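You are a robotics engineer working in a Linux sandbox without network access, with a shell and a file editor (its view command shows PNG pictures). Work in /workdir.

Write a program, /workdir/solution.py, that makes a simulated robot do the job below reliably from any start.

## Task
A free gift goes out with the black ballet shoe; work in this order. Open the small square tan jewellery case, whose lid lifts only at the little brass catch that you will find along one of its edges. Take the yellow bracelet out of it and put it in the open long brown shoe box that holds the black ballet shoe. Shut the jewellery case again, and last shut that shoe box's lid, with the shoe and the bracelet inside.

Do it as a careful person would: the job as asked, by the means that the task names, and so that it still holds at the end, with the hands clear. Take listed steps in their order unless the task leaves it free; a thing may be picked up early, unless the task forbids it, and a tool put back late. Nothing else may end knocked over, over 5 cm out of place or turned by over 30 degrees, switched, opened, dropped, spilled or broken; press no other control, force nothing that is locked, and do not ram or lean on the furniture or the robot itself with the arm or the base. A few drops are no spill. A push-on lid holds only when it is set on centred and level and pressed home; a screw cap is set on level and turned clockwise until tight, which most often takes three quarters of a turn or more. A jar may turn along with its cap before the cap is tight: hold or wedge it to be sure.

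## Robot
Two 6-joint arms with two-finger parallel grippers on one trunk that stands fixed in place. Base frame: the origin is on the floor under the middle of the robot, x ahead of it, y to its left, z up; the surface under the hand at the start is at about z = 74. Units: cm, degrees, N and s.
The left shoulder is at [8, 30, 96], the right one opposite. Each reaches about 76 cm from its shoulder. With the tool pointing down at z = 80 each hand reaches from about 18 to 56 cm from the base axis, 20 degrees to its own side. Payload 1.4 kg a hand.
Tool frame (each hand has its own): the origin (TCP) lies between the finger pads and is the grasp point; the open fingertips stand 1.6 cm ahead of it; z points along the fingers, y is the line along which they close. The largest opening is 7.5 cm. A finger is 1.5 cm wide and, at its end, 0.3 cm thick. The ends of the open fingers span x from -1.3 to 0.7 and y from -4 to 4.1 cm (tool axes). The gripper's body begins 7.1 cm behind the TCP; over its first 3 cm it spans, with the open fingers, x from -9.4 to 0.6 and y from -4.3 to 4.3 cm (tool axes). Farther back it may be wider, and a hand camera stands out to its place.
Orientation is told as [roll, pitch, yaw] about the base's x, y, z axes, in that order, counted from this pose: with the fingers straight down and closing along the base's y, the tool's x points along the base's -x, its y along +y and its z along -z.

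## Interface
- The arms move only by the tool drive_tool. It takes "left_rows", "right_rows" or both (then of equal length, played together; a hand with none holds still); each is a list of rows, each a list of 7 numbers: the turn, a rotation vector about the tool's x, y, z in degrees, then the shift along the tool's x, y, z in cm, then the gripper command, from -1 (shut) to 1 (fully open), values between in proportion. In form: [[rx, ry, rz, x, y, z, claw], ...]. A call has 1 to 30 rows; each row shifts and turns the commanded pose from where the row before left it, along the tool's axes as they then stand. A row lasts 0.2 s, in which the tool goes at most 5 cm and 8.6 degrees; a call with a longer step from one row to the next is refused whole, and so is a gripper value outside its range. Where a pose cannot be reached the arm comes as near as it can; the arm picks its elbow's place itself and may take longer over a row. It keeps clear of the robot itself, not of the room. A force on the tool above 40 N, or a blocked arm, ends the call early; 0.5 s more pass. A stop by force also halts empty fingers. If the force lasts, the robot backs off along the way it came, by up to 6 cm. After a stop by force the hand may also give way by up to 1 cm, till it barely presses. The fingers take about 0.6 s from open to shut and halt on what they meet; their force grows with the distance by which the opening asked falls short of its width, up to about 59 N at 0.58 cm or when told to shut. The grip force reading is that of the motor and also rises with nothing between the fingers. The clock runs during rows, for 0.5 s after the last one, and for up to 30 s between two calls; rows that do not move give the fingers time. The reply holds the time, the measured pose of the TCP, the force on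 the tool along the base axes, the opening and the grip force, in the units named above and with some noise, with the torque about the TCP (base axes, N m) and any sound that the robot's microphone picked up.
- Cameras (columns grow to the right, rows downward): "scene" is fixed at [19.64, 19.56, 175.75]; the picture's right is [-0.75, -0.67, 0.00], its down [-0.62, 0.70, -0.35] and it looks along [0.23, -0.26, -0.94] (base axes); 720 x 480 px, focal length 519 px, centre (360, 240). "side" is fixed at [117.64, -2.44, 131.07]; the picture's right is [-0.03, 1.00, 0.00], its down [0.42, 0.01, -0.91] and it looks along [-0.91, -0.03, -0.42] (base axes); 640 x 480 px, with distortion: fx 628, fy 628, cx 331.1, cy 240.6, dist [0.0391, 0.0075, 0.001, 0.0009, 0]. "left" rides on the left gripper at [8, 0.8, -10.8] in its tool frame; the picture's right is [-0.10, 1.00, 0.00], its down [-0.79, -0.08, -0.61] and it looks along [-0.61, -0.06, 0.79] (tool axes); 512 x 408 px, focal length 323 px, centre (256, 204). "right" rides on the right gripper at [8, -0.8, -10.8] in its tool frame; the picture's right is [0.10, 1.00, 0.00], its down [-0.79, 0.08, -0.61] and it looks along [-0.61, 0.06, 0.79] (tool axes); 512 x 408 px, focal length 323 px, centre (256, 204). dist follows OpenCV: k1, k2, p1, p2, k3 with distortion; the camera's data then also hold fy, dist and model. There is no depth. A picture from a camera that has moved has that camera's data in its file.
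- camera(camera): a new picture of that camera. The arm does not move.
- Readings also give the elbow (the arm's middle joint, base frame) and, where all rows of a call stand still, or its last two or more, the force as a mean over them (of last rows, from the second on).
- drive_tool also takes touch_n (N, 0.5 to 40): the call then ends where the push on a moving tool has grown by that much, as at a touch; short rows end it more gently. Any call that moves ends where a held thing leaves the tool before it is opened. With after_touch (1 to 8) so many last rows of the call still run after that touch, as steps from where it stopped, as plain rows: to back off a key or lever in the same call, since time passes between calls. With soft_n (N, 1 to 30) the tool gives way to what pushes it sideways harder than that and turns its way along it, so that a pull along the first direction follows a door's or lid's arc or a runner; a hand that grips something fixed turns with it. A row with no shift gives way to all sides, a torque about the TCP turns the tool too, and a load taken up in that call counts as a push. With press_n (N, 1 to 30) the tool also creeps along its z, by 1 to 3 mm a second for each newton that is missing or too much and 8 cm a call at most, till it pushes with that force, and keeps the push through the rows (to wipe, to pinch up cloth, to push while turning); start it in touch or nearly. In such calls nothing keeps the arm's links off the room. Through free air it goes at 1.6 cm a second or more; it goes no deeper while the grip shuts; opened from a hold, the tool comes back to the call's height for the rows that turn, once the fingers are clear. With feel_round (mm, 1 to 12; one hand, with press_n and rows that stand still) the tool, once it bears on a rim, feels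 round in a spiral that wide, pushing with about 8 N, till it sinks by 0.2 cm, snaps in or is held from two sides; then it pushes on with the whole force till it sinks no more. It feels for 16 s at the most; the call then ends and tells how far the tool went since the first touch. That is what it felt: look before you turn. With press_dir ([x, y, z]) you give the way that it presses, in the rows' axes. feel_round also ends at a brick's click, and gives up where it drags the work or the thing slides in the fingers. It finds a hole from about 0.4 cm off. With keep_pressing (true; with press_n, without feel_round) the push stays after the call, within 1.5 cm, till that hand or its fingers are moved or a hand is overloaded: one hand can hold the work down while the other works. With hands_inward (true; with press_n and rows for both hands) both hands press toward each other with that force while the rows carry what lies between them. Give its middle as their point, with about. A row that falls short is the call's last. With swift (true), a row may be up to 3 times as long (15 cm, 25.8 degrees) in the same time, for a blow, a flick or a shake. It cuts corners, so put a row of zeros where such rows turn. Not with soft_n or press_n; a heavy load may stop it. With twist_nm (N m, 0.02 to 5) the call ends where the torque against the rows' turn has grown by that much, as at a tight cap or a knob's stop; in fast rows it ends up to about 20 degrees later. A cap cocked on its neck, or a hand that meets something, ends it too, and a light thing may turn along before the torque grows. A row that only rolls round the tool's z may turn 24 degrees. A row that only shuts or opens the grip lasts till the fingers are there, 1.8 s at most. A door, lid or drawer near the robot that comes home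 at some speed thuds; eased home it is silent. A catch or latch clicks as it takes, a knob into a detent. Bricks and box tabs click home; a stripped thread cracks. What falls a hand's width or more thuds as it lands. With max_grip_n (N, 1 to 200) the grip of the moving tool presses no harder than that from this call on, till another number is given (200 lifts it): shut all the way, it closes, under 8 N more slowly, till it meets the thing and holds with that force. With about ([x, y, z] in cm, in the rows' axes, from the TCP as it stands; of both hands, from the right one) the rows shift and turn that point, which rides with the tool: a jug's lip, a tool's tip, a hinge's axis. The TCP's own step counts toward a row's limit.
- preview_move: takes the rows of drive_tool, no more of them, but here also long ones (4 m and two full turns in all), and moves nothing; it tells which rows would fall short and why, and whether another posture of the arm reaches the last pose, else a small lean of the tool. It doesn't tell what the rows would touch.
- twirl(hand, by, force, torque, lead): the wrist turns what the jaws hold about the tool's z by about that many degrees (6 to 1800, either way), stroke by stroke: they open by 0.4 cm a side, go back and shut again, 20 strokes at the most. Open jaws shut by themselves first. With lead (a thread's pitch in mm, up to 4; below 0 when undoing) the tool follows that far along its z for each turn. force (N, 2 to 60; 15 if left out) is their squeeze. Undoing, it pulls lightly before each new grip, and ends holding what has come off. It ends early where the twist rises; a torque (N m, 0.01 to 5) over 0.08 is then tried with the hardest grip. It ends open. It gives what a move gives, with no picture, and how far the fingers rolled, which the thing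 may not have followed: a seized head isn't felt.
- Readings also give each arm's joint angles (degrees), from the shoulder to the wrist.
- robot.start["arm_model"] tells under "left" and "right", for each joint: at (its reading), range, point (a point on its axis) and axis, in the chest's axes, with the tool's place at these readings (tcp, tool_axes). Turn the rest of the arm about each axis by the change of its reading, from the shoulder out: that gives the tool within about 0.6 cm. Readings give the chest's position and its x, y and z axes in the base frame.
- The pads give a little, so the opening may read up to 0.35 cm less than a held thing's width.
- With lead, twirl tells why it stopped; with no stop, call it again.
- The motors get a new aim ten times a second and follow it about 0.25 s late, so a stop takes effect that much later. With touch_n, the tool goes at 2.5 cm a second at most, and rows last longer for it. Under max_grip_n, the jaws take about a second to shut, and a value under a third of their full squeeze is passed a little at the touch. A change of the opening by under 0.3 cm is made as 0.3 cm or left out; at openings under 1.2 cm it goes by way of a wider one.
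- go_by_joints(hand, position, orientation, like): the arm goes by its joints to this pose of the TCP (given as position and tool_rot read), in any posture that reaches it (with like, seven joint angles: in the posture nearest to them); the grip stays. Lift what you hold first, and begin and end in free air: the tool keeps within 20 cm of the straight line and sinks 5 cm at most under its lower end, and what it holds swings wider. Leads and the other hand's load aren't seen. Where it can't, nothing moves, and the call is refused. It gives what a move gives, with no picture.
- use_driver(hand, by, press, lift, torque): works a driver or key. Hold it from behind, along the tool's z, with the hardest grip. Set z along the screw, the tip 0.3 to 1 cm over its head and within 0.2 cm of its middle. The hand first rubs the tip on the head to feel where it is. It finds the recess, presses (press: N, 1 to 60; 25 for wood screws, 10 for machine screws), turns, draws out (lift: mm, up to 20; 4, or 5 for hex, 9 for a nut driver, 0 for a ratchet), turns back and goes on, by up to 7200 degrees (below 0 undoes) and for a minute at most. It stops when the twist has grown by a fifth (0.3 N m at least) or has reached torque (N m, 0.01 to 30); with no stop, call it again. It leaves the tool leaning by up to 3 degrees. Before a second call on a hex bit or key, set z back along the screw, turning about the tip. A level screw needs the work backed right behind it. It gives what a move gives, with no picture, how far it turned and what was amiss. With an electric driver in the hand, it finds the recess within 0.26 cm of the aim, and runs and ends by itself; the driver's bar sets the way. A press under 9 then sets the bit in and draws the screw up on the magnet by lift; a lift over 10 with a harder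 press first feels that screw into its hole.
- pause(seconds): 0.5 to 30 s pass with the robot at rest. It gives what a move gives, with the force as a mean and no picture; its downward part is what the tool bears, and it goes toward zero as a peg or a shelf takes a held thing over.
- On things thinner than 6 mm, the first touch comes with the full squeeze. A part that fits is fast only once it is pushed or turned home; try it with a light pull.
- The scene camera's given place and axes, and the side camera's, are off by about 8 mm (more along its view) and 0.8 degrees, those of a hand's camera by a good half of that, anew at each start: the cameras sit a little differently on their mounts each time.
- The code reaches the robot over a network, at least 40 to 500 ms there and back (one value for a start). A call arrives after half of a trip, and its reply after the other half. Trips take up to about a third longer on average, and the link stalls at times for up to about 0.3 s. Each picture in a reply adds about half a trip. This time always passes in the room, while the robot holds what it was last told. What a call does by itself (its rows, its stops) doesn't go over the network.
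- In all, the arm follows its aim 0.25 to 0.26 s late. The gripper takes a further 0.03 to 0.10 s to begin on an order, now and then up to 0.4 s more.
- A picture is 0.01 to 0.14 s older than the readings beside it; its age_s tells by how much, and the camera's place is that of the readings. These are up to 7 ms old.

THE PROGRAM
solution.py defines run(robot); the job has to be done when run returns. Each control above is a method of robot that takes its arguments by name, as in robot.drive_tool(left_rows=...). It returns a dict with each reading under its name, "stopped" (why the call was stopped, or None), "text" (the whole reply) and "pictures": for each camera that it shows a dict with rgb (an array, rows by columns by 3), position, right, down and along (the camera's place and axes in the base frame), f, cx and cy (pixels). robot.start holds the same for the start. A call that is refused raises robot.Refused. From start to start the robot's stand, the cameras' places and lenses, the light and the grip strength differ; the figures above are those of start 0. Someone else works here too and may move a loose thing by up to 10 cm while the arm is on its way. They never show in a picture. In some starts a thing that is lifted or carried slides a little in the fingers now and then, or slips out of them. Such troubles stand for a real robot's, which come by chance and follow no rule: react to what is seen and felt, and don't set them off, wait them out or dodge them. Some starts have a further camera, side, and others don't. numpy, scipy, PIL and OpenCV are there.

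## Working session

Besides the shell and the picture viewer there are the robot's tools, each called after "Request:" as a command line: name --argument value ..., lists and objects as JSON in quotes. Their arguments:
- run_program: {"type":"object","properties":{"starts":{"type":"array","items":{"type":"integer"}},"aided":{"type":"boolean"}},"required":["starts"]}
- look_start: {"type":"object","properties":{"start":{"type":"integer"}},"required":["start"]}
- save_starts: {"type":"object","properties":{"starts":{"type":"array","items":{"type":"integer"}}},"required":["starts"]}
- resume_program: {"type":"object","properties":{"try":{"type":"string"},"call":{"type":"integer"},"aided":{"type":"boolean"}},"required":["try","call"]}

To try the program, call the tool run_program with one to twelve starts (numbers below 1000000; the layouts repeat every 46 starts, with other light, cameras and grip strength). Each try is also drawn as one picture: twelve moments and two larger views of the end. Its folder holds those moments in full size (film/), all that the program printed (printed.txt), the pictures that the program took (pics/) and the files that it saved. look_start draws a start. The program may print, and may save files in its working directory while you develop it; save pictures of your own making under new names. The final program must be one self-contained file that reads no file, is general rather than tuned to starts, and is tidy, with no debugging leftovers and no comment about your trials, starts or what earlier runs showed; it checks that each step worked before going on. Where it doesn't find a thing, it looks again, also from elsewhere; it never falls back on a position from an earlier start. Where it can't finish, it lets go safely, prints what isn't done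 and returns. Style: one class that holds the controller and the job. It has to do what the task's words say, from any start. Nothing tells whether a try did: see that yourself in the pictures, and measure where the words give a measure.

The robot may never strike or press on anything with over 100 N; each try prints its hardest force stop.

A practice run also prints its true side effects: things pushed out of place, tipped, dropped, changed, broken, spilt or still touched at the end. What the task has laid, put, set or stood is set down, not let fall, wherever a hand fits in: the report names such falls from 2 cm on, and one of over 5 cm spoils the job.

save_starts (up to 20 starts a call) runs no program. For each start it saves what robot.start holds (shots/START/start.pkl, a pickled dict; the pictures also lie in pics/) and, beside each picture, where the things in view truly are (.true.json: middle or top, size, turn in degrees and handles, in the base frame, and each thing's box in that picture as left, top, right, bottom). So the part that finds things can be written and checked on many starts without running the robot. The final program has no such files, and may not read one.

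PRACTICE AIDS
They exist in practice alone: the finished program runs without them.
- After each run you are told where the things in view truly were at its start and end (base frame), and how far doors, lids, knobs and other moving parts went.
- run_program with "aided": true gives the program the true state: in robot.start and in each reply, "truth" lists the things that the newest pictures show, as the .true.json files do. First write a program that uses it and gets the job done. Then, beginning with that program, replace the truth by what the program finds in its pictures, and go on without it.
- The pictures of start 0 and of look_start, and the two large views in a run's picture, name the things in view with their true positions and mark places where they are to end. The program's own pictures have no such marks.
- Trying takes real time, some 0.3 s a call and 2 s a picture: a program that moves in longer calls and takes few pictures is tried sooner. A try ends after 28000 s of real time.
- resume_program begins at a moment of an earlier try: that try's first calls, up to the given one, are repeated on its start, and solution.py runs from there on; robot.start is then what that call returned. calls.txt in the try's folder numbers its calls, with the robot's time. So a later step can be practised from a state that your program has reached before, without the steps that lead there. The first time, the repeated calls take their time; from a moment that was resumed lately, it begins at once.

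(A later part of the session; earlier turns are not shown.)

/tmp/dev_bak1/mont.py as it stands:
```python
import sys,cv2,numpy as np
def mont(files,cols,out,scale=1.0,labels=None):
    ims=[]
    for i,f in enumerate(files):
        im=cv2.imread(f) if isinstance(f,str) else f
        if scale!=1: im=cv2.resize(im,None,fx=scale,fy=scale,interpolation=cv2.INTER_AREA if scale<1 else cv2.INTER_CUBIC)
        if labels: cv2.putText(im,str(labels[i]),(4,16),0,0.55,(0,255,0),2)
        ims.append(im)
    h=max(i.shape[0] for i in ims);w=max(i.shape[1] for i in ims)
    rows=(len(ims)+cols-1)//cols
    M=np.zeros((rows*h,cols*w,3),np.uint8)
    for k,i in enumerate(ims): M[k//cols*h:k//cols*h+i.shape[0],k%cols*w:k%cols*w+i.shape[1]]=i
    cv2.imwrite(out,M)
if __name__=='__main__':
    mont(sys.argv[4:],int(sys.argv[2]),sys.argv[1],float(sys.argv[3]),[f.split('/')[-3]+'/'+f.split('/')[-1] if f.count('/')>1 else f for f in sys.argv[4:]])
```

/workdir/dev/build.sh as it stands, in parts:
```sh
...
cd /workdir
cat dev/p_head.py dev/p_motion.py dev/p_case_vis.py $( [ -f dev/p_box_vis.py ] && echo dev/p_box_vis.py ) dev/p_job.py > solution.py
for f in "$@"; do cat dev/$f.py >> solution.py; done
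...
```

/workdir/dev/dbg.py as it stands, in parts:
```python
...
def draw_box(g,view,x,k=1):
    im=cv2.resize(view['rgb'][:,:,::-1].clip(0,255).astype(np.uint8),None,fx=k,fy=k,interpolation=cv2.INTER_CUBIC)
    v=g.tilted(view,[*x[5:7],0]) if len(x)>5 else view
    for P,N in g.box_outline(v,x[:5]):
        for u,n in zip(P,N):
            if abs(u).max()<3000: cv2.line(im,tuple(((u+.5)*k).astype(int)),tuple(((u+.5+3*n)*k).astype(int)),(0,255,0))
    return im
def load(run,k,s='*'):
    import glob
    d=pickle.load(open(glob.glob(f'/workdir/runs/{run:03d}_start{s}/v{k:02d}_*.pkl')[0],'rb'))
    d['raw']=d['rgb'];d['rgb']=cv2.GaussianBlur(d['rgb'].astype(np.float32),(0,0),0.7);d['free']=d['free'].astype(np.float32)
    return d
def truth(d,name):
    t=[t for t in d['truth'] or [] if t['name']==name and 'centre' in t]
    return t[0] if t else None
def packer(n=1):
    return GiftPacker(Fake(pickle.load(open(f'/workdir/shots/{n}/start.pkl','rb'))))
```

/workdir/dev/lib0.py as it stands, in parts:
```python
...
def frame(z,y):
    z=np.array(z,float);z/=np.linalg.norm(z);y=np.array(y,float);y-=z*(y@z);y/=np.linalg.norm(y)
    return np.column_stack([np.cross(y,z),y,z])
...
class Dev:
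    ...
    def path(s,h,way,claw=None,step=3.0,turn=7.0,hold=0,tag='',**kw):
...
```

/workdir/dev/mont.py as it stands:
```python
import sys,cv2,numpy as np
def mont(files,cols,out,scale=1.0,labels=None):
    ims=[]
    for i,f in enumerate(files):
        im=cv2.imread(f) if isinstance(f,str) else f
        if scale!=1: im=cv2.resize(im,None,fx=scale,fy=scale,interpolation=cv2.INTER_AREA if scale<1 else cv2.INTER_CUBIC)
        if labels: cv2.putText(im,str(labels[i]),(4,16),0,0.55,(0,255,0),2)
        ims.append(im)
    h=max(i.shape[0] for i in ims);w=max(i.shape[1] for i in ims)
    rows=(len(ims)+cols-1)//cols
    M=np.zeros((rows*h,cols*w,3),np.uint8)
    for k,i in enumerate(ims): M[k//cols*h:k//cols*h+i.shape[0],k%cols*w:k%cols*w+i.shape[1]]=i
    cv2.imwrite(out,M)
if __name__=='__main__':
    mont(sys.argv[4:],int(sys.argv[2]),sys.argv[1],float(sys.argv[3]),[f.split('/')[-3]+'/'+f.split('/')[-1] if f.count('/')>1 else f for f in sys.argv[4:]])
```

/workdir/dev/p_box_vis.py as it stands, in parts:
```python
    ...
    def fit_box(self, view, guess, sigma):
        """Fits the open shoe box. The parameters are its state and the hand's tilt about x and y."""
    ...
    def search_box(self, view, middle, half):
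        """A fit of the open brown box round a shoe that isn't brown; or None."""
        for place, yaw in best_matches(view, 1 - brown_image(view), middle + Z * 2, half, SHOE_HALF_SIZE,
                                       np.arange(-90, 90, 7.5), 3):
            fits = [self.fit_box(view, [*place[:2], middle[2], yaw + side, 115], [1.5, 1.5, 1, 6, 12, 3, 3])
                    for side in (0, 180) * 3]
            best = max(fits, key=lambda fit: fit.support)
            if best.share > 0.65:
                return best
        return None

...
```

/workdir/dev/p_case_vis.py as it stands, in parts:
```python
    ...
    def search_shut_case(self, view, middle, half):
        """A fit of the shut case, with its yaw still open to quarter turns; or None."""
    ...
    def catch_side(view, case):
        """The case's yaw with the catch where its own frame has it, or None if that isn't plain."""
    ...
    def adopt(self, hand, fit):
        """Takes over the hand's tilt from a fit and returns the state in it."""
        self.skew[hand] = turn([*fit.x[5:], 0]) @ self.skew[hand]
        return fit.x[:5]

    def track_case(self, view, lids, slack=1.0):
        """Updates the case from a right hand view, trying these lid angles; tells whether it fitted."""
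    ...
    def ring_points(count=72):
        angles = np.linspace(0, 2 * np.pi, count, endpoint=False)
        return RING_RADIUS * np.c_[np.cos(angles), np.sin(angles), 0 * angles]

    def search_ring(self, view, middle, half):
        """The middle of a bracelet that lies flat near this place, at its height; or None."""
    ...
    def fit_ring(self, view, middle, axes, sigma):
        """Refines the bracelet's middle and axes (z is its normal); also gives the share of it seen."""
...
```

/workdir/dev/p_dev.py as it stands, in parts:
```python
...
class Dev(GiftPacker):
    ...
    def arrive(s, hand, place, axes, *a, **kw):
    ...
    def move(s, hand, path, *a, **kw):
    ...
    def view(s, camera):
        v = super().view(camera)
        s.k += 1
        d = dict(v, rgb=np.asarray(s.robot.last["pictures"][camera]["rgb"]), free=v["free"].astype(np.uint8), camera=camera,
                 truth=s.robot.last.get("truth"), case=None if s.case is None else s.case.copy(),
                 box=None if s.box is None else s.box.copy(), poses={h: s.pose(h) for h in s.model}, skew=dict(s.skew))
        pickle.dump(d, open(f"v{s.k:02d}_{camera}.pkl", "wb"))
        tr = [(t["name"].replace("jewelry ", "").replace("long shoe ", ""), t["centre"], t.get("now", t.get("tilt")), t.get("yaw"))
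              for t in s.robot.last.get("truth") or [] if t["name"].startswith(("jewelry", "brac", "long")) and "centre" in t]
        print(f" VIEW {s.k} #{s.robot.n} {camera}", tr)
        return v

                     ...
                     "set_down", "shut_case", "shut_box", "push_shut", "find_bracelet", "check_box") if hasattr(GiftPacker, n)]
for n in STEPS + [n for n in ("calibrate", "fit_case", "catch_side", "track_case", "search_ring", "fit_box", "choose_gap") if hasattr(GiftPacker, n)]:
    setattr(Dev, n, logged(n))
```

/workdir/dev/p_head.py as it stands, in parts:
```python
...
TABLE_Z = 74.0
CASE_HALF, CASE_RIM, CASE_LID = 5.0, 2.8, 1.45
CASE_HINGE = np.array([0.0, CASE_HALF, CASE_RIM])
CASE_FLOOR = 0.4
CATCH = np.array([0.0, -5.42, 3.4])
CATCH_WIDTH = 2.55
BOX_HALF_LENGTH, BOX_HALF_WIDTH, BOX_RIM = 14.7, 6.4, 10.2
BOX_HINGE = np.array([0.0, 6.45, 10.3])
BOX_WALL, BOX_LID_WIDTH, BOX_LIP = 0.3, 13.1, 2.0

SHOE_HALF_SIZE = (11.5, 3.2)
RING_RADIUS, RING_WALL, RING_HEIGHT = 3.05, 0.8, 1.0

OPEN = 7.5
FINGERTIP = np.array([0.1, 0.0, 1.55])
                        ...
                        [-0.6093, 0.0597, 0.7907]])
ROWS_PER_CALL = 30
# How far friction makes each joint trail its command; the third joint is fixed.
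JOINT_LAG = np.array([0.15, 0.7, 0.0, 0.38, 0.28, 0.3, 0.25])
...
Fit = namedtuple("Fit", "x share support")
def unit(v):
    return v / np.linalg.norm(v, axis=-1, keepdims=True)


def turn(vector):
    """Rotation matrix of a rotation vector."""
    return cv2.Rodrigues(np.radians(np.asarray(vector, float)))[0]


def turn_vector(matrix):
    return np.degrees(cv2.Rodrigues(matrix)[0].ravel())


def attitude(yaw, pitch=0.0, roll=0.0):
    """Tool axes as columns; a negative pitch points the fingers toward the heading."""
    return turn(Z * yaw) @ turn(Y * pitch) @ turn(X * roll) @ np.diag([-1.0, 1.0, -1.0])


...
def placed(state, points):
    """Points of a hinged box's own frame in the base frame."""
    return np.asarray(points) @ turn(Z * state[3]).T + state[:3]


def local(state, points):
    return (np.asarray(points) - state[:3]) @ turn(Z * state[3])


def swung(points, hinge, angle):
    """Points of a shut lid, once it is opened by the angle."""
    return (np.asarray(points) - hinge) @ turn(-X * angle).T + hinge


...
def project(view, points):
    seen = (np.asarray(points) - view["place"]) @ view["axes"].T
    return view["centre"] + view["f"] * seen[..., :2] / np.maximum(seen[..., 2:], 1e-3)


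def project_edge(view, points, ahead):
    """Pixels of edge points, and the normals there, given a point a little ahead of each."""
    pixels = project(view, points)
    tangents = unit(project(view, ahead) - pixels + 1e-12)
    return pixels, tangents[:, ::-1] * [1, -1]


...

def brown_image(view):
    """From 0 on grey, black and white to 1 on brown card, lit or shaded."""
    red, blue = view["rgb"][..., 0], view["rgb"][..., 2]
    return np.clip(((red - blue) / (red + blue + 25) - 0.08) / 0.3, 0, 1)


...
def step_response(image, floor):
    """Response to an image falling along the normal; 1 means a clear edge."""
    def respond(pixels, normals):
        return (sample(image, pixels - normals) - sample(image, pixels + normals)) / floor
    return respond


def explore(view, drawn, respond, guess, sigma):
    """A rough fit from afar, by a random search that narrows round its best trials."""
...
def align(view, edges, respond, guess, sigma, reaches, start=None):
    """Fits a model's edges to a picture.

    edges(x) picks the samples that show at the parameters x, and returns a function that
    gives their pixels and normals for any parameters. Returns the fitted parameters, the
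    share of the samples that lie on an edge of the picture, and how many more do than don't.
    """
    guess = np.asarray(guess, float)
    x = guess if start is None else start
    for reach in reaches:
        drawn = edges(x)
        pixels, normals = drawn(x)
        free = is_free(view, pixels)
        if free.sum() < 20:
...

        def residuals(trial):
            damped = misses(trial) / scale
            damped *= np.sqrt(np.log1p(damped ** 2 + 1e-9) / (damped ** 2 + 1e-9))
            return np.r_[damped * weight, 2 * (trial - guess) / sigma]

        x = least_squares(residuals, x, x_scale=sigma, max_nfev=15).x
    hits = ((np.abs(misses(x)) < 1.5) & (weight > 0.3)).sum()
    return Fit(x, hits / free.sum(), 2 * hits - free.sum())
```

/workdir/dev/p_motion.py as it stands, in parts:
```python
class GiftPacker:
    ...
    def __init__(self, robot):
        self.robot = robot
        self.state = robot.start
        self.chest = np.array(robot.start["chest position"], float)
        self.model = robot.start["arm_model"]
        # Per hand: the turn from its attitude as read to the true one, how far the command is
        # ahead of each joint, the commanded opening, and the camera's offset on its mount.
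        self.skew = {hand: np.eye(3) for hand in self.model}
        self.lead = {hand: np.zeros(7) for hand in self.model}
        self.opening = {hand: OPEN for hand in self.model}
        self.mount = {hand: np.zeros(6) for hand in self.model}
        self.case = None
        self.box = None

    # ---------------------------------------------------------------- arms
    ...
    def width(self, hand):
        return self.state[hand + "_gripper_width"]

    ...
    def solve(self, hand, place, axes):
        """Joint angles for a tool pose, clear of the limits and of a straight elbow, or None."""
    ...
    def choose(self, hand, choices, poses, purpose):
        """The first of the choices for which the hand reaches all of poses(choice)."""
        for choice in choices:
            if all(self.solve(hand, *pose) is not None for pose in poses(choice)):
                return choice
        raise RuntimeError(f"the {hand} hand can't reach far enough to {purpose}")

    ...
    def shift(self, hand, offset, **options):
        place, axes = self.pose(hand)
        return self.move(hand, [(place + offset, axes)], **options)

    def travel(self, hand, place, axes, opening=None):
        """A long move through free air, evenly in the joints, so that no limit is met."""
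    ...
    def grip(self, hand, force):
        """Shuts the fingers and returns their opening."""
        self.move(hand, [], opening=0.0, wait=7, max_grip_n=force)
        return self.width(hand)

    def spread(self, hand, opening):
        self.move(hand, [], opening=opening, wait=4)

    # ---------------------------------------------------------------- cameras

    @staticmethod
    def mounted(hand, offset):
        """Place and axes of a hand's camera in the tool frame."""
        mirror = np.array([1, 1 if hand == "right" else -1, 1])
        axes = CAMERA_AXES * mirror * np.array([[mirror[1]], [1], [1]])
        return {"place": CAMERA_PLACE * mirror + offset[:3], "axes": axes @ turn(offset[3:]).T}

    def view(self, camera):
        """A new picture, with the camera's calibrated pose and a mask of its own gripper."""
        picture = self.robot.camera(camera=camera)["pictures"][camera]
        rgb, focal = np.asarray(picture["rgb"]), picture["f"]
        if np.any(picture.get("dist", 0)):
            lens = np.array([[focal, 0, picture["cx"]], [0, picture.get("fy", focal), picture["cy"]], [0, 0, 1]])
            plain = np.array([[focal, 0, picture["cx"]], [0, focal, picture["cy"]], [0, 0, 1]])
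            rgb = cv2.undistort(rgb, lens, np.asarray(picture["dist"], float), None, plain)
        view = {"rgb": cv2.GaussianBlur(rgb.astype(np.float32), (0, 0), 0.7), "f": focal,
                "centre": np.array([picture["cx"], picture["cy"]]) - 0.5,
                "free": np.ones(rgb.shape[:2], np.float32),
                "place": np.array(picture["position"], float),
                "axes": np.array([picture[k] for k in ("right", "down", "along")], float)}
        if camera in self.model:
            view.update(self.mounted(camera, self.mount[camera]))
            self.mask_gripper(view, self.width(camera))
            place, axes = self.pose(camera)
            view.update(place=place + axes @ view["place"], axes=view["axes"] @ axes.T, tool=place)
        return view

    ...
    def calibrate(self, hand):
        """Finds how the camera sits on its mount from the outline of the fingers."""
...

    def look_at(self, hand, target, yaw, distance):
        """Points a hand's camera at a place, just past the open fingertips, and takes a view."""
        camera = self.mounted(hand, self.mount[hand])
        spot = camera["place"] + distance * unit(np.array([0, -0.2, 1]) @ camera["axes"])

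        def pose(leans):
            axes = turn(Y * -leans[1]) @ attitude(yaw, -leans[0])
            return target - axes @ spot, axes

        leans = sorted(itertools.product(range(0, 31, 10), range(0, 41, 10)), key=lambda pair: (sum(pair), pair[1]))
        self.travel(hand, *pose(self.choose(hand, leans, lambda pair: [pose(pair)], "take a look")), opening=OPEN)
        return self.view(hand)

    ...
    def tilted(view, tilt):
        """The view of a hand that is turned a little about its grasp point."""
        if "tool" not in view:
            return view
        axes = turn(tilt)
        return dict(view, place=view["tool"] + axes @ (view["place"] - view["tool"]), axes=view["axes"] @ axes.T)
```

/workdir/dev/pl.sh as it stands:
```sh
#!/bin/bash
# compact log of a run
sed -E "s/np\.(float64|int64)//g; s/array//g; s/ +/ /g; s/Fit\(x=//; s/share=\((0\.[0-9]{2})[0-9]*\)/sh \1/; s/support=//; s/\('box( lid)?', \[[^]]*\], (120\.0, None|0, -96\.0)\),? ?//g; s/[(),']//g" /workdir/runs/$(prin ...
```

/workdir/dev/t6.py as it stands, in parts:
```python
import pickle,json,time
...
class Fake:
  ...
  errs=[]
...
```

```bash
cd /workdir; python3 - <<'E'
h=open('dev/p_head.py').read()
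h=h.replace("return Fit(x, hits / free.sum(), 2 * hits - free.sum())","return Fit(x, hits / free.sum(), hits - (free.sum() - hits) / 4)")
h=h.replace("share of the samples that lie on an edge of the picture, and how many more do than don't.","share of the samples that lie on an edge of the picture, and a score for ranking fits.")
open('dev/p_head.py','w').write(h)
E
cat > dev/t21.py <<'E'
exec(open('/workdir/dev/t6.py').read().split("if __name__")[0]);exec(open('/workdir/dev/dbg.py').read())
import sys;sys.path.insert(0,'dev')
from mont import mont
ims=[]
for run,s,ks in((9,3,(30,31,35)),(8,2,(31,32,36))):
    g=packer(s)
    for k in ks:
        d=load(run,k,s)
        if d['camera']!='left': print(k,d['camera']);continue
        f=g.fit_box(d,d['box'],[1,1,.7,2,2,1.5,1.5]);print(d['box'],f)
        r=truth(d,'bracelet');p,R=d['poses']['left'];print('  ring local est',local(f.x,p+turn([*f.x[5:],0])@R@[-.3,0,3.45]),'old',local(d['box'],p+R@[-.3,0,3.45]),r and local(np.array([46.9,16.2,74,174]),r['centre']))
        ims.append(draw_box(g,d,f.x,1))
mont(ims,3,'dev/m1.png',0.9,['']*len(ims))
E
python3 dev/t21.py
```

```text
[ 47.18  14.89  74.12 170.25 121.26] Fit(x=array([ 47.63,  16.52,  73.99, 170.92, 120.43,  -0.15,   0.71]), share=np.float64(0.8909090909090909), support=np.float64(47.5))
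  ring local est [-7.75  3.73 15.17] old [-8.    1.95 15.05] [-7.84  3.8  14.3 ]
[ 47.18  14.89  74.12 170.25 121.26] Fit(x=array([ 46.78,  16.22,  74.41, 170.53, 121.26,   0.01,   1.24]), share=np.float64(0.9615384615384616), support=np.float64(24.75))
  ring local est [-8.56  4.41  8.33] old [-8.03  3.11  8.64] [-7.83  4.71  7.8 ]
[ 47.18  14.89  74.12 170.25 121.26] Fit(x=array([ 47.35,  14.72,  74.04, 168.33, 123.29,   0.53,   0.17]), share=np.float64(0.925), support=np.float64(108.75))
  ring local est [11.99  1.08 26.5 ] old [11.81  0.85 26.43] [-8.39  4.25  2.8 ]
[ 47.35  20.84  73.88 173.48 121.77] Fit(x=array([ 47.17,  21.28,  73.58, 173.89, 120.84,   0.48,  -0.34]), share=np.float64(0.9607843137254902), support=np.float64(48.5))
  ring local est [-8.74  2.16 15.37] old [-8.5   1.71 15.07] [-2.46 11.91  0.4 ]
[ 47.35  20.84  73.88 173.48 121.77] Fit(x=array([ 47.02,  21.26,  73.86, 173.29, 120.42,   1.48,   0.69]), share=np.float64(1.0), support=np.float64(30.0))
  ring local est [-8.97  3.33  8.63] old [-8.62  3.05  8.64] [-2.46 11.91  0.4 ]
[ 47.35  20.84  73.88 173.48 121.77] Fit(x=array([ 47.31,  20.96,  73.78, 173.36, 123.08,   0.21,   0.35]), share=np.float64(0.8508771929824561), support=np.float64(92.75))
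  ring local est [11.93 -0.06 26.11] old [11.97 -0.19 26.01] [-2.46 11.91  0.4 ]
```

View /workdir/dev/m1.png

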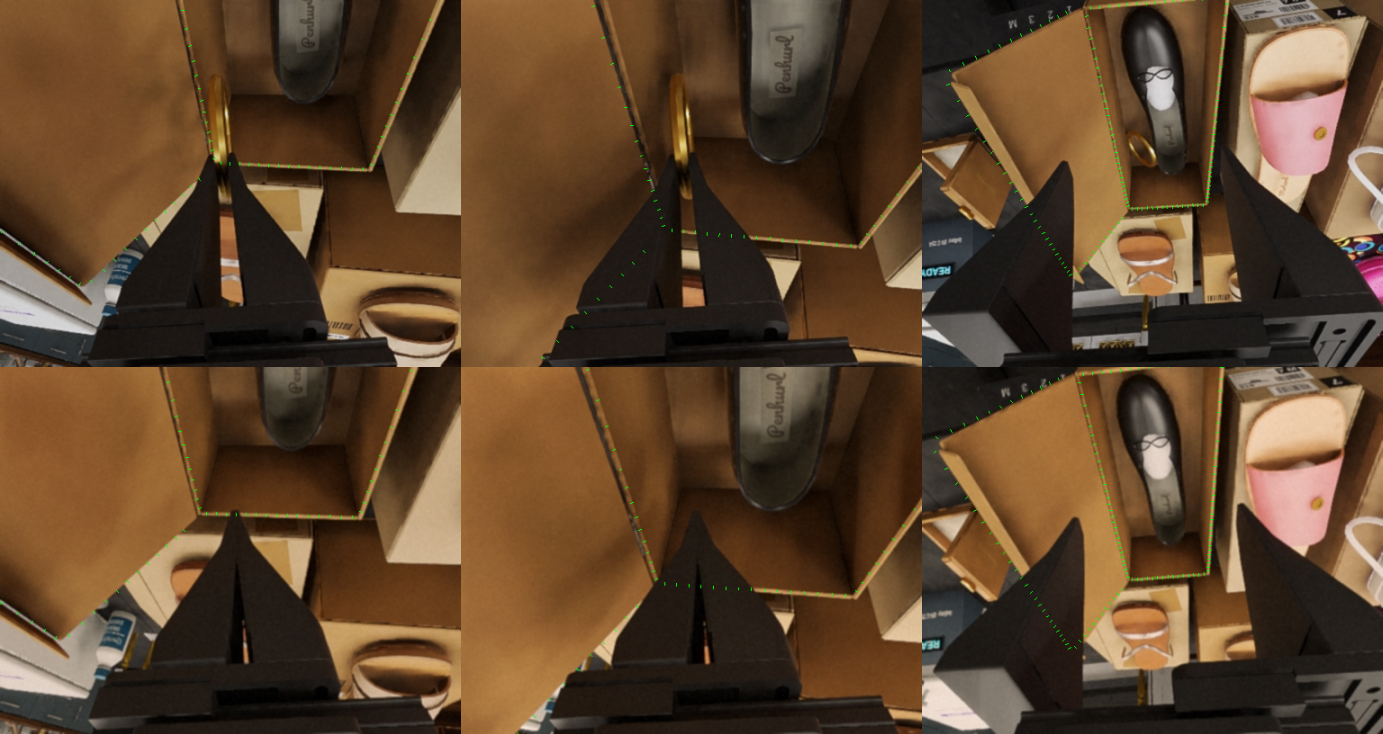

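```bash
cd /workdir; python3 - <<'E'
h=open('dev/p_head.py').read()
h=h.replace('''BOX_WALL, BOX_LID_WIDTH, BOX_LIP = 0.3, 13.1, 2.0
''','''BOX_WALL, BOX_LID_WIDTH, BOX_LID_OPEN = 0.3, 13.1, 120.0
''').replace('''RING_RADIUS, RING_WALL, RING_HEIGHT = 3.05, 0.8, 1.0
''','''RING_RADIUS, RING_WALL = 3.05, 0.8
# Where the left hand holds the bracelet's middle, in its tool frame.
RING_IN_LEFT = np.array([-0.3, 0.0, RING_RADIUS + 0.1])
''').replace('''ROWS_PER_CALL = 30
''','''# The tint of grey things that the colour rules expect.
GREY = np.array([1.06, 1.0, 0.94])
ROWS_PER_CALL = 30
''').replace('''def brown_image(view):''','''def colour_gains(rgb):
    """Gains that take a camera's colour cast out, judged by the commonest grey in a picture."""
    pixels = rgb[::4, ::4].reshape(-1, 3) + 1.0
    tints, cast = np.vstack([pixels / pixels.mean(1, keepdims=True), GREY]), GREY
    for radius in (0.2, 0.12, 0.08, 0.08):
        distance = np.linalg.norm(tints - cast, axis=1)
        cast = np.median(tints[distance <= max(radius, distance.min())], 0)
    return np.clip(GREY / cast, 0.9, 1.1)


def brown_image(view):''')
open('dev/p_head.py','w').write(h)

m=open('dev/p_motion.py').read()
m=m.replace('''        self.case = None
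        self.box = None
''','''        self.gains = {}
        self.case = None
        self.box = None
        self.gap = None
''').replace('''        view = {"rgb": cv2.GaussianBlur(rgb.astype(np.float32), (0, 0), 0.7), "f": focal,
''','''        if camera not in self.gains:
            self.gains[camera] = colour_gains(rgb)
        view = {"rgb": cv2.GaussianBlur((rgb * self.gains[camera]).astype(np.float32), (0, 0), 0.7), "f": focal,
''').replace('''    def look_at(self, hand, target, yaw, distance):
        """Points a hand's camera at a place, just past the open fingertips, and takes a view."""''','''    def look_at(self, hand, target, yaw, distance, opening=OPEN):
        """Points a hand's camera at a place, just past the fingertips, and takes a view."""''').replace('"take a look")), opening=OPEN)','"take a look")), opening)')
m=m.replace('''    def spread(self''','''    def holds(self, hand):
        """Whether the shut fingers have the bracelet's wall between them."""
        return self.opening[hand] == 0 and 0.35 < self.width(hand) < 1.4

    def spread(self''')
open('dev/p_motion.py','w').write(m)

c=open('dev/p_case_vis.py').read()
c=c.replace('''        best = max(fits, key=lambda fit: fit.support)
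        if best.share > 0.6:
            self.case''','''        best = max(fits, key=lambda fit: fit.support * (fit.x[4] > -5))
        if best.share > 0.6:
            self.case''')
c=c.rstrip()+'''

    def fit_offered_ring(self, before, view, middle, axes):
        """Like fit_ring, for a bracelet that is seen edge-on and wasn't yet there in the view before."""
        changed = np.clip(np.abs(view["rgb"] - before["rgb"]).max(2) / 12 - 1, 0, 1)
        shape = changed * brown_image(view)
        angles = np.radians(np.arange(0, 360, 30))[:, None, None]
        tube = self.ring_points() * (1 + RING_WALL / 2 / RING_RADIUS * np.cos(angles)) + Z * RING_WALL / 2 * np.sin(angles)
        tube = tube.reshape(-1, 3) @ axes.T

        def world(x, points):
            return middle + x[:3] + points @ turn(axes[:, :2] @ x[3:]).T

        def edges(x):
            hull = cv2.convexHull(project(view, world(x, tube)).astype(np.float32), returnPoints=False)[:, 0]
            starts, ends = tube[hull], tube[np.roll(hull, -1)]
            return lambda trial: project_edge(view, world(trial, (starts + ends) / 2), world(trial, ends))

        guess, sigma = np.zeros(5), np.array([1.5, 1.5, 1.5, 4, 4])
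        rough = explore(view, edges(guess), step_response(gaussian_filter(shape, 2.5), 0.15), guess, sigma * [1, 1, 1, 0.01, 0.01])
        x, share, _ = align(view, edges, step_response(shape, 0.4), guess, sigma, (12, 8, 4, 3), rough)
        return middle + x[:3], turn(axes[:, :2] @ x[3:]) @ axes, share
'''
open('dev/p_case_vis.py','w').write(c)

b=open('dev/p_box_vis.py').read()
b=b.replace('''yaw + side, 115], [1.5, 1.5, 1, 6, 12, 3, 3])
                    for side in (0, 180) * 3]
            best = max(fits, key=lambda fit: fit.support)''','''yaw + side, BOX_LID_OPEN], [1.5, 1.5, 1, 6, 10, 3, 3])
                    for side in (0, 180) * 2]
            best = max(fits, key=lambda fit: fit.support - abs(fit.x[4] - BOX_LID_OPEN))''')
b=b.replace('''    @staticmethod
    def widest_gap''','''    def track_box(self, view, slack):
        """Updates the open box from a left hand view; tells whether it fitted."""
        sigma = [slack, slack, 0.7, 2 * slack, 1, 1.5 * slack, 1.5 * slack]
        best = max((self.fit_box(view, self.box, sigma) for _ in range(2)), key=lambda fit: fit.support)
        if best.share > 0.7:
            self.box = self.adopt("left", best)
        return best.share > 0.7

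    @staticmethod
    def widest_gap''')
open('dev/p_box_vis.py','w').write(b.rstrip()+'\n')
E
cat > dev/p_job.py <<'E'

    # ---------------------------------------------------------------- opening the case

    def look_at_case(self, yaw=None):
        yaw = self.case[3] + 90 if yaw is None else yaw
        return self.look_at("right", self.case[:3] + Z * CASE_RIM, yaw, 30)

    def find_case(self):
        """Finds the shut case and the edge with its catch."""
        for yaw in (90, 0, 45, -60):
            rough = self.search_shut_case(self.view("scene"), np.array([50.0, -10.0, TABLE_Z]), 35)
            if rough is None:
                continue
            self.case = rough.x[:5]
            view = self.look_at_case(yaw)
            fit = self.search_shut_case(view, self.case[:3], 14)
            if fit is None:
                continue
            catch = self.catch_side(self.tilted(view, [*fit.x[5:], 0]), fit.x[:5])
            self.case = self.adopt("right", fit)
            if catch is not None:
                self.case[3] = catch
                return
        raise RuntimeError("the jewellery case or its catch wasn't found")

    def check_case(self):
        """Looks at the case from the front and returns its lid's angle."""
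        view = self.look_at_case()
        if not self.track_case(view, (0, 25, 50, 75, 95)):
            self.find_case()
        return self.case[4]

    def lift_by_catch(self):
        """Pinches the catch by its ends and swings the lid part way open."""
        def pinch(lean, offset=(0, 0, 0)):
            axes = turn(Z * self.case[3]) @ turn(Y * -lean) @ attitude(90, -40)
            return placed(self.case, CATCH + offset) - axes @ [-0.55, 0, 0.75], axes

        def swing(pose, angle):
            hinge, spin = placed(self.case, CASE_HINGE), turn(turn(Z * self.case[3]) @ X * -angle)
            return hinge + spin @ (pose[0] - hinge), spin @ pose[1]

        lean, last = self.choose("right", itertools.product(range(0, 31, 5), (55, 50, 45, 40)),
                                 lambda choice: [swing(pinch(choice[0]), choice[1] + 2)], "open the case")
        print("lean, last", lean, last)
        self.travel("right", *pinch(lean, [0, -3, 8]), opening=5.0)
        for offset in ([0, -1.5, 3.5], [0, -1.2, 0.3]):
            if not (self.arrive("right", *pinch(lean, offset), within=0.3) and self.track_case(self.view("right"), [0])):
                self.shift("right", turn(Z * self.case[3]) @ [0, -2, 6])
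                return
        self.arrive("right", *pinch(lean))
        if abs(self.grip("right", 15) - CATCH_WIDTH) < 0.4:
            self.move("right", [swing(self.pose("right"), angle) for angle in np.arange(2.5, last + 1, 2.5)])
        self.spread("right", 5.0)
        self.shift("right", turn(Z * self.case[3]) @ [0, -5, 4])

    def push_case_open(self):
        """Pushes the raised lid upright with the slanted edge of the shut fingers."""
        def touch(lean, angle, offset=(0, 0, 0)):
            axes = turn(Z * self.case[3]) @ turn(Y * -lean) @ attitude(90, -55)
            edge = swung([0, -CASE_HALF, CASE_RIM], CASE_HINGE, angle)
            return placed(self.case, edge + offset) - axes @ [-1.5, 0, 0], axes

        lid = self.case[4]
        lean = self.choose("right", range(0, 41, 5), lambda lean: [touch(lean, 98)], "open the case")
        self.grip("right", 200)
        self.travel("right", *touch(lean, lid, [0, -5, 3]))
        self.move("right", [touch(lean, lid, [0, -2, -0.7])])
        self.move("right", [touch(lean, angle) for angle in np.arange(lid, 99, 3.0)], step=0.7)
        self.move("right", [touch(lean, 97, [0, -5, 3])])

    def open_case(self):
        self.find_case()
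        for _ in range(7):
            if self.case[4] > 85:
                return
            if self.case[4] < 25:
                self.lift_by_catch()
            else:
                self.push_case_open()
            self.check_case()
        raise RuntimeError("the jewellery case didn't open")

    # ---------------------------------------------------------------- the bracelet

    def pick_bracelet(self, ring, yaw):
        """Takes the lying bracelet by its wall; returns its middle and axes in the tool frame, or None."""
        outward = turn(Z * yaw) @ -Y

        def grasp(lean, height, out=0.0):
            axes = attitude(yaw, -lean)
            tip = ring + outward * (RING_RADIUS + out) + Z * (height - RING_WALL / 2)
            return tip - axes @ FINGERTIP, axes

        lean = self.choose("right", range(10, 31, 5), lambda lean: [grasp(lean, 0), grasp(lean, 15, 2)], "take the bracelet")
        print("lean", lean)
        self.travel("right", *grasp(lean, 15, 2), opening=5.0)
        for height in (7, 3.5):
            self.arrive("right", *grasp(lean, height, 0.3), within=0.3)
            ring, _, share = self.fit_ring(self.view("right"), ring, np.eye(3), [1, 1, 0.2, 0.1, 0.1])
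            print("ring", ring, share)
            if share < 0.4:
                self.move("right", [grasp(lean, 15, 2)])
                return None
        self.arrive("right", *grasp(lean, 3.2, 0.1), opening=2.2)
        self.arrive("right", *grasp(lean, 1.6))
        self.move("right", [grasp(lean, -0.5, -0.1)], step=0.5)
        self.view("right")
        self.grip("right", 30)
        self.view("right")
        axes = self.pose("right")[1]
        self.shift("right", Z * 5, step=0.8)
        self.shift("right", Z * 11 + outward * 2)
        if not self.holds("right"):
            return None
        place, now = self.pose("right")
        middle, ring_axes, share = self.fit_ring(self.view("right"), place + now @ [0, RING_RADIUS, 1.3], now @ axes.T,
                                                 [0.5, 0.5, 0.5, 15, 15])
        print("held", (middle - place) @ now, ring_axes[:, 2] @ now, share)
        return (middle - place) @ now, now.T @ ring_axes

    def hand_over(self, held, held_axes):
        """Passes the bracelet to the left hand, which takes it by its faces on the far side."""
        meeting = placed(self.box, swung([3, -BOX_HALF_WIDTH, BOX_RIM], BOX_HINGE, self.box[4]) + [0, 5.5, 7])

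        def offer(angles):
            axes = attitude(*angles)
            return meeting - axes @ held, axes

        def take(giver, back, middle=meeting, ring_axes=None):
            across = -(giver @ held_axes if ring_axes is None else ring_axes)[:, 2]
            ahead = unit(np.cross(across, np.cross(-giver[:, 1], across)))
            axes = np.c_[np.cross(across, ahead), across, ahead]
            return middle - axes @ (RING_IN_LEFT + Z * back), axes

        choices = [angles for angles in itertools.product((5, 20, -10), (-45, -55, -35), (30, 40, 20, 50))
                   if self.solve("right", *offer(angles)) is not None]
        angles = self.choose("left", choices, lambda angles: [take(attitude(*angles), back) for back in (-2, 7)],
                             "take over the bracelet")
        print("angles", angles)
        self.travel("left", *take(attitude(*angles), 7), opening=6.0)
        before = self.view("left")
        self.travel("right", *offer(angles))
        if not self.holds("right"):
            return False
        place, giver = self.pose("right")
        middle, ring_axes, share = self.fit_offered_ring(before, self.view("left"), place + giver @ held, giver @ held_axes)
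        print("left sees", place + giver @ held, middle, (giver @ held_axes)[:, 2], ring_axes[:, 2], share)
        self.arrive("left", *take(giver, 3, middle, ring_axes), within=0.3)
        self.view("left")
        self.arrive("left", *take(giver, 0, middle, ring_axes), within=0.3)
        self.view("left"); self.view("right")
        self.grip("left", 30)
        if not self.holds("left"):
            return False
        self.spread("right", 2.6)
        self.shift("right", -giver[:, 2] * 4)
        self.view("left")
        self.shift("right", -Y * 10)
        self.look_at_case()
        return True

    # ---------------------------------------------------------------- the shoe box

    def box_yaw(self):
        """Heading of the box's long axis, away from the robot."""
        return (self.box[3] + 90) % 180 - 90

    def look_at_box(self, opening=OPEN):
        return self.look_at("left", placed(self.box, [0, 1, 8]), self.box_yaw(), 40, opening)

    def find_box(self):
        rough = self.search_box(self.view("scene"), np.array([50.0, 10.0, TABLE_Z]), 35).x[:5]
        self.box = np.r_[rough[:2], TABLE_Z, rough[3:]]
        self.shift("left", Z * 9)
        view = self.look_at_box()
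        skew = self.skew["left"]
        self.track_box(view, 2.0)
        self.gap = self.widest_gap(self.tilted(view, turn_vector(self.skew["left"] @ skew.T)), self.box)
        twist = turn(Z * (rough[3] - self.box[3]))
        self.skew["left"] = twist @ self.skew["left"]
        self.box[:4] = *(view["tool"] + twist @ (self.box[:3] - view["tool"])), rough[3]
        print("gap", self.gap, self.box)

    def set_down(self):
        """Stands the bracelet on the box's floor beside the shoe."""
        def pose(lean, height):
            tilt = turn(turn(Z * self.box[3]) @ X * 10 * np.sign(self.gap[1]))
            axes = tilt @ attitude(self.box_yaw(), -lean)
            middle = placed(self.box, self.gap + Z * (RING_RADIUS + RING_WALL / 2)) + tilt @ Z * height
            return middle - axes @ RING_IN_LEFT, axes

        lean = self.choose("left", range(10, 41, 5), lambda lean: [pose(lean, 0), pose(lean, 13)], "lower the bracelet")
        place, axes = self.pose("left")
        above = placed(self.box, [3, 0, 0])[:2] - (place + axes @ RING_IN_LEFT)[:2]
        self.move("left", [(place + Z * 3, axes), (place + [*above, 3], axes)])
        self.travel("left", *pose(lean, 13))
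        for height in (11.5, 6):
            self.arrive("left", *pose(lean, height), within=0.3)
            if not self.holds("left") or not self.track_box(self.view("left"), 1.0):
                return False
            self.arrive("left", *pose(lean, height), within=0.3)
        self.move("left", [pose(lean, 0)], step=0.6)
        self.view("left")
        self.spread("left", 1.9)
        self.view("left")
        self.move("left", [pose(lean, 3)], step=0.8)
        self.move("left", [pose(lean, 13)])
        self.track_box(self.look_at_box(), 1.5)
        return True

    # ---------------------------------------------------------------- shutting the lids

    def push_shut(self, hand, state, hinge, edge, force):
        """Brings the shut fingers behind an open lid, whose outer edge this is, and eases it home."""
        tilt = turn(turn(Z * state[3]) @ X * 15)
        top, contact = swung(edge, hinge, state[4]), edge + Y * 2
        behind = top + [0, 3.5, -2.2]

        def pose(lean, point):
            axes = tilt @ attitude((state[3] + 90) % 180 - 90, -lean)
            return placed(state, point) - axes @ FINGERTIP, axes

        approach = [top + [0, -2, 4], top + [0, 4, 3.5], behind]
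        lean = self.choose(hand, range(10, 51, 5), lambda lean: [pose(lean, point) for point in approach + [contact]],
                           "shut a lid")
        print("lean", lean)
        self.grip(hand, 200)
        self.travel(hand, *pose(lean, approach[0]))
        self.move(hand, [pose(lean, point) for point in approach[1:]], step=1.5)
        arc = [swung(contact, hinge, angle) for angle in np.arange(state[4], 0, -3)]
        self.move(hand, [pose(lean, point) for point in arc + [contact - Z * 0.3]], step=0.7)
        self.move(hand, [], wait=8, press_n=force, press_dir=list(-Z @ self.pose(hand)[1]))
        print("tip", local(state, self.pose(hand)[0] + self.pose(hand)[1] @ FINGERTIP), contact)
        self.move(hand, [pose(lean, contact + Z * 12)])

    def shut_case(self):
        self.check_case()
        self.push_shut("right", self.case, CASE_HINGE, np.array([0, -CASE_HALF, CASE_RIM + CASE_LID]), 15)
        self.check_case()

    def shut_box(self):
        self.push_shut("left", self.box, BOX_HINGE, BOX_HINGE + [3, -BOX_LID_WIDTH, 0.2], 6)
        self.look_at_box()
E
cat > dev/e3.py <<'E'


def run(robot):
    import sys, traceback
    real, sys.stdout = sys.stdout, open("log.txt", "w")
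    g = Dev(robot)
    try:
        g.calibrate("right"); g.calibrate("left")
        g.find_box()
        g.open_case()
        ring = g.search_ring(g.view("right"), g.case[:3] + Z * (CASE_FLOOR + RING_WALL / 2), 3)
        held = g.pick_bracelet(ring, g.case[3] - 45)
        if held is None or not g.hand_over(*held) or not g.set_down():
            for _ in range(2):
                g.robot.pause(seconds=1); g.view("scene")
            raise RuntimeError("trouble")
        g.shut_case()
        g.shut_box()
    except Exception:
        traceback.print_exc(file=sys.stdout)
        print("FAILED", traceback.format_exc().splitlines()[-1], file=real)
    sys.stdout.close(); sys.stdout = real
E
sed -i 's#printed.txt#log.txt#' dev/pl.sh
sed -i 's/"track_case", "search_ring", "fit_box"/"track_case", "track_box", "search_ring", "fit_box"/' dev/p_dev.py
python3 - <<'E'
d=open('/workdir/dev/p_dev.py').read()
d=d.replace('''rgb=np.asarray(s.robot.last["pictures"][camera]["rgb"]),''','''rgb=np.asarray(s.robot.last["pictures"][camera]["rgb"]), gains=s.gains[camera], gap=s.gap,''')
open('/workdir/dev/p_dev.py','w').write(d)
d=open('/workdir/dev/dbg.py').read()
d=d.replace("cv2.GaussianBlur(d['rgb'].astype(np.float32),(0,0),0.7)","cv2.GaussianBlur((d['rgb']*d.get('gains',1)).astype(np.float32),(0,0),0.7)")
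open('/workdir/dev/dbg.py','w').write(d)
E
dev/build.sh p_dev e3
cat > dev/t22.py <<'E'
exec(open('/workdir/dev/t6.py').read().split("if __name__")[0]);exec(open('/workdir/dev/dbg.py').read())
# handover reach per layout and lean
for n,(cx,cy) in enumerate([(53,-25),(48,-20),(53,-15),(53,-20)]):
    g=packer(n);g.box=np.array([cx-6.1,cy+36.2,74,174,120]);g.case=np.array([cx,cy,74,0,92.])
    class Stop(Exception):pass
    def tr(hand,p,R,opening=None): print('   ',hand,p,'z',R[:,2],'cam',p+R@[8,.8,-10.8]);raise Stop
    g.travel=tr
    try: g.pick_bracelet(np.array([cx,cy,74.8]),-45)
    except Stop: pass
    for lean in (10,20):
        try: g.hand_over(np.array([0,3.05,1.3]),attitude(-45,-lean).T)
        except Stop: pass
    try: g.case[4]=0;g.lift_by_catch()
    except Stop: pass
E
python3 dev/t22.py
```

```text
1064 solution.py
lean 10
    right [ 49.31 -28.45  90.94] z [ 0.12 -0.12 -0.98] cam [ 42.98 -20.99 100.19]
angles (5, -45, 30)
    left [ 37.43   1.72 105.89] z [ 0.43 -0.83 -0.35] cam [ 26.82   9.88 104.41]
angles (5, -45, 30)
    left [ 37.41   1.7  105.93] z [ 0.43 -0.83 -0.35] cam [ 26.18   9.11 105.45]
lean, last 0 55
    right [ 53.   -34.32  85.62] z [ 0.    0.64 -0.77] cam [ 52.2  -47.39  88.75]
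lean 10
    right [ 44.31 -23.45  90.94] z [ 0.12 -0.12 -0.98] cam [ 37.98 -15.99 100.19]
angles (5, -45, 30)
    left [ 32.43   6.72 105.89] z [ 0.43 -0.83 -0.35] cam [ 21.82  14.88 104.41]
angles (5, -45, 30)
    left [ 32.41   6.7  105.93] z [ 0.43 -0.83 -0.35] cam [ 21.18  14.11 105.45]
lean, last 0 55
    right [ 48.   -29.32  85.62] z [ 0.    0.64 -0.77] cam [ 47.2  -42.39  88.75]
lean 10
    right [ 49.31 -18.45  90.94] z [ 0.12 -0.12 -0.98] cam [ 42.98 -10.99 100.19]
angles (5, -45, 30)
    left [ 37.43  11.72 105.89] z [ 0.43 -0.83 -0.35] cam [ 26.82  19.88 104.41]
angles (5, -45, 30)
    left [ 37.41  11.7  105.93] z [ 0.43 -0.83 -0.35] cam [ 26.18  19.11 105.45]
lean, last 0 45
    right [ 53.   -24.32  85.62] z [ 0.    0.64 -0.77] cam [ 52.2  -37.39  88.75]
lean 10
    right [ 49.31 -23.45  90.94] z [ 0.12 -0.12 -0.98] cam [ 42.98 -15.99 100.19]
angles (5, -45, 30)
    left [ 37.43   6.72 105.89] z [ 0.43 -0.83 -0.35] cam [ 26.82  14.88 104.41]
angles (5, -45, 30)
    left [ 37.41   6.7  105.93] z [ 0.43 -0.83 -0.35] cam [ 26.18  14.11 105.45]
lean, last 0 50
    right [ 53.   -29.32  85.62] z [ 0.    0.64 -0.77] cam [ 52.2  -42.39  88.75]
```

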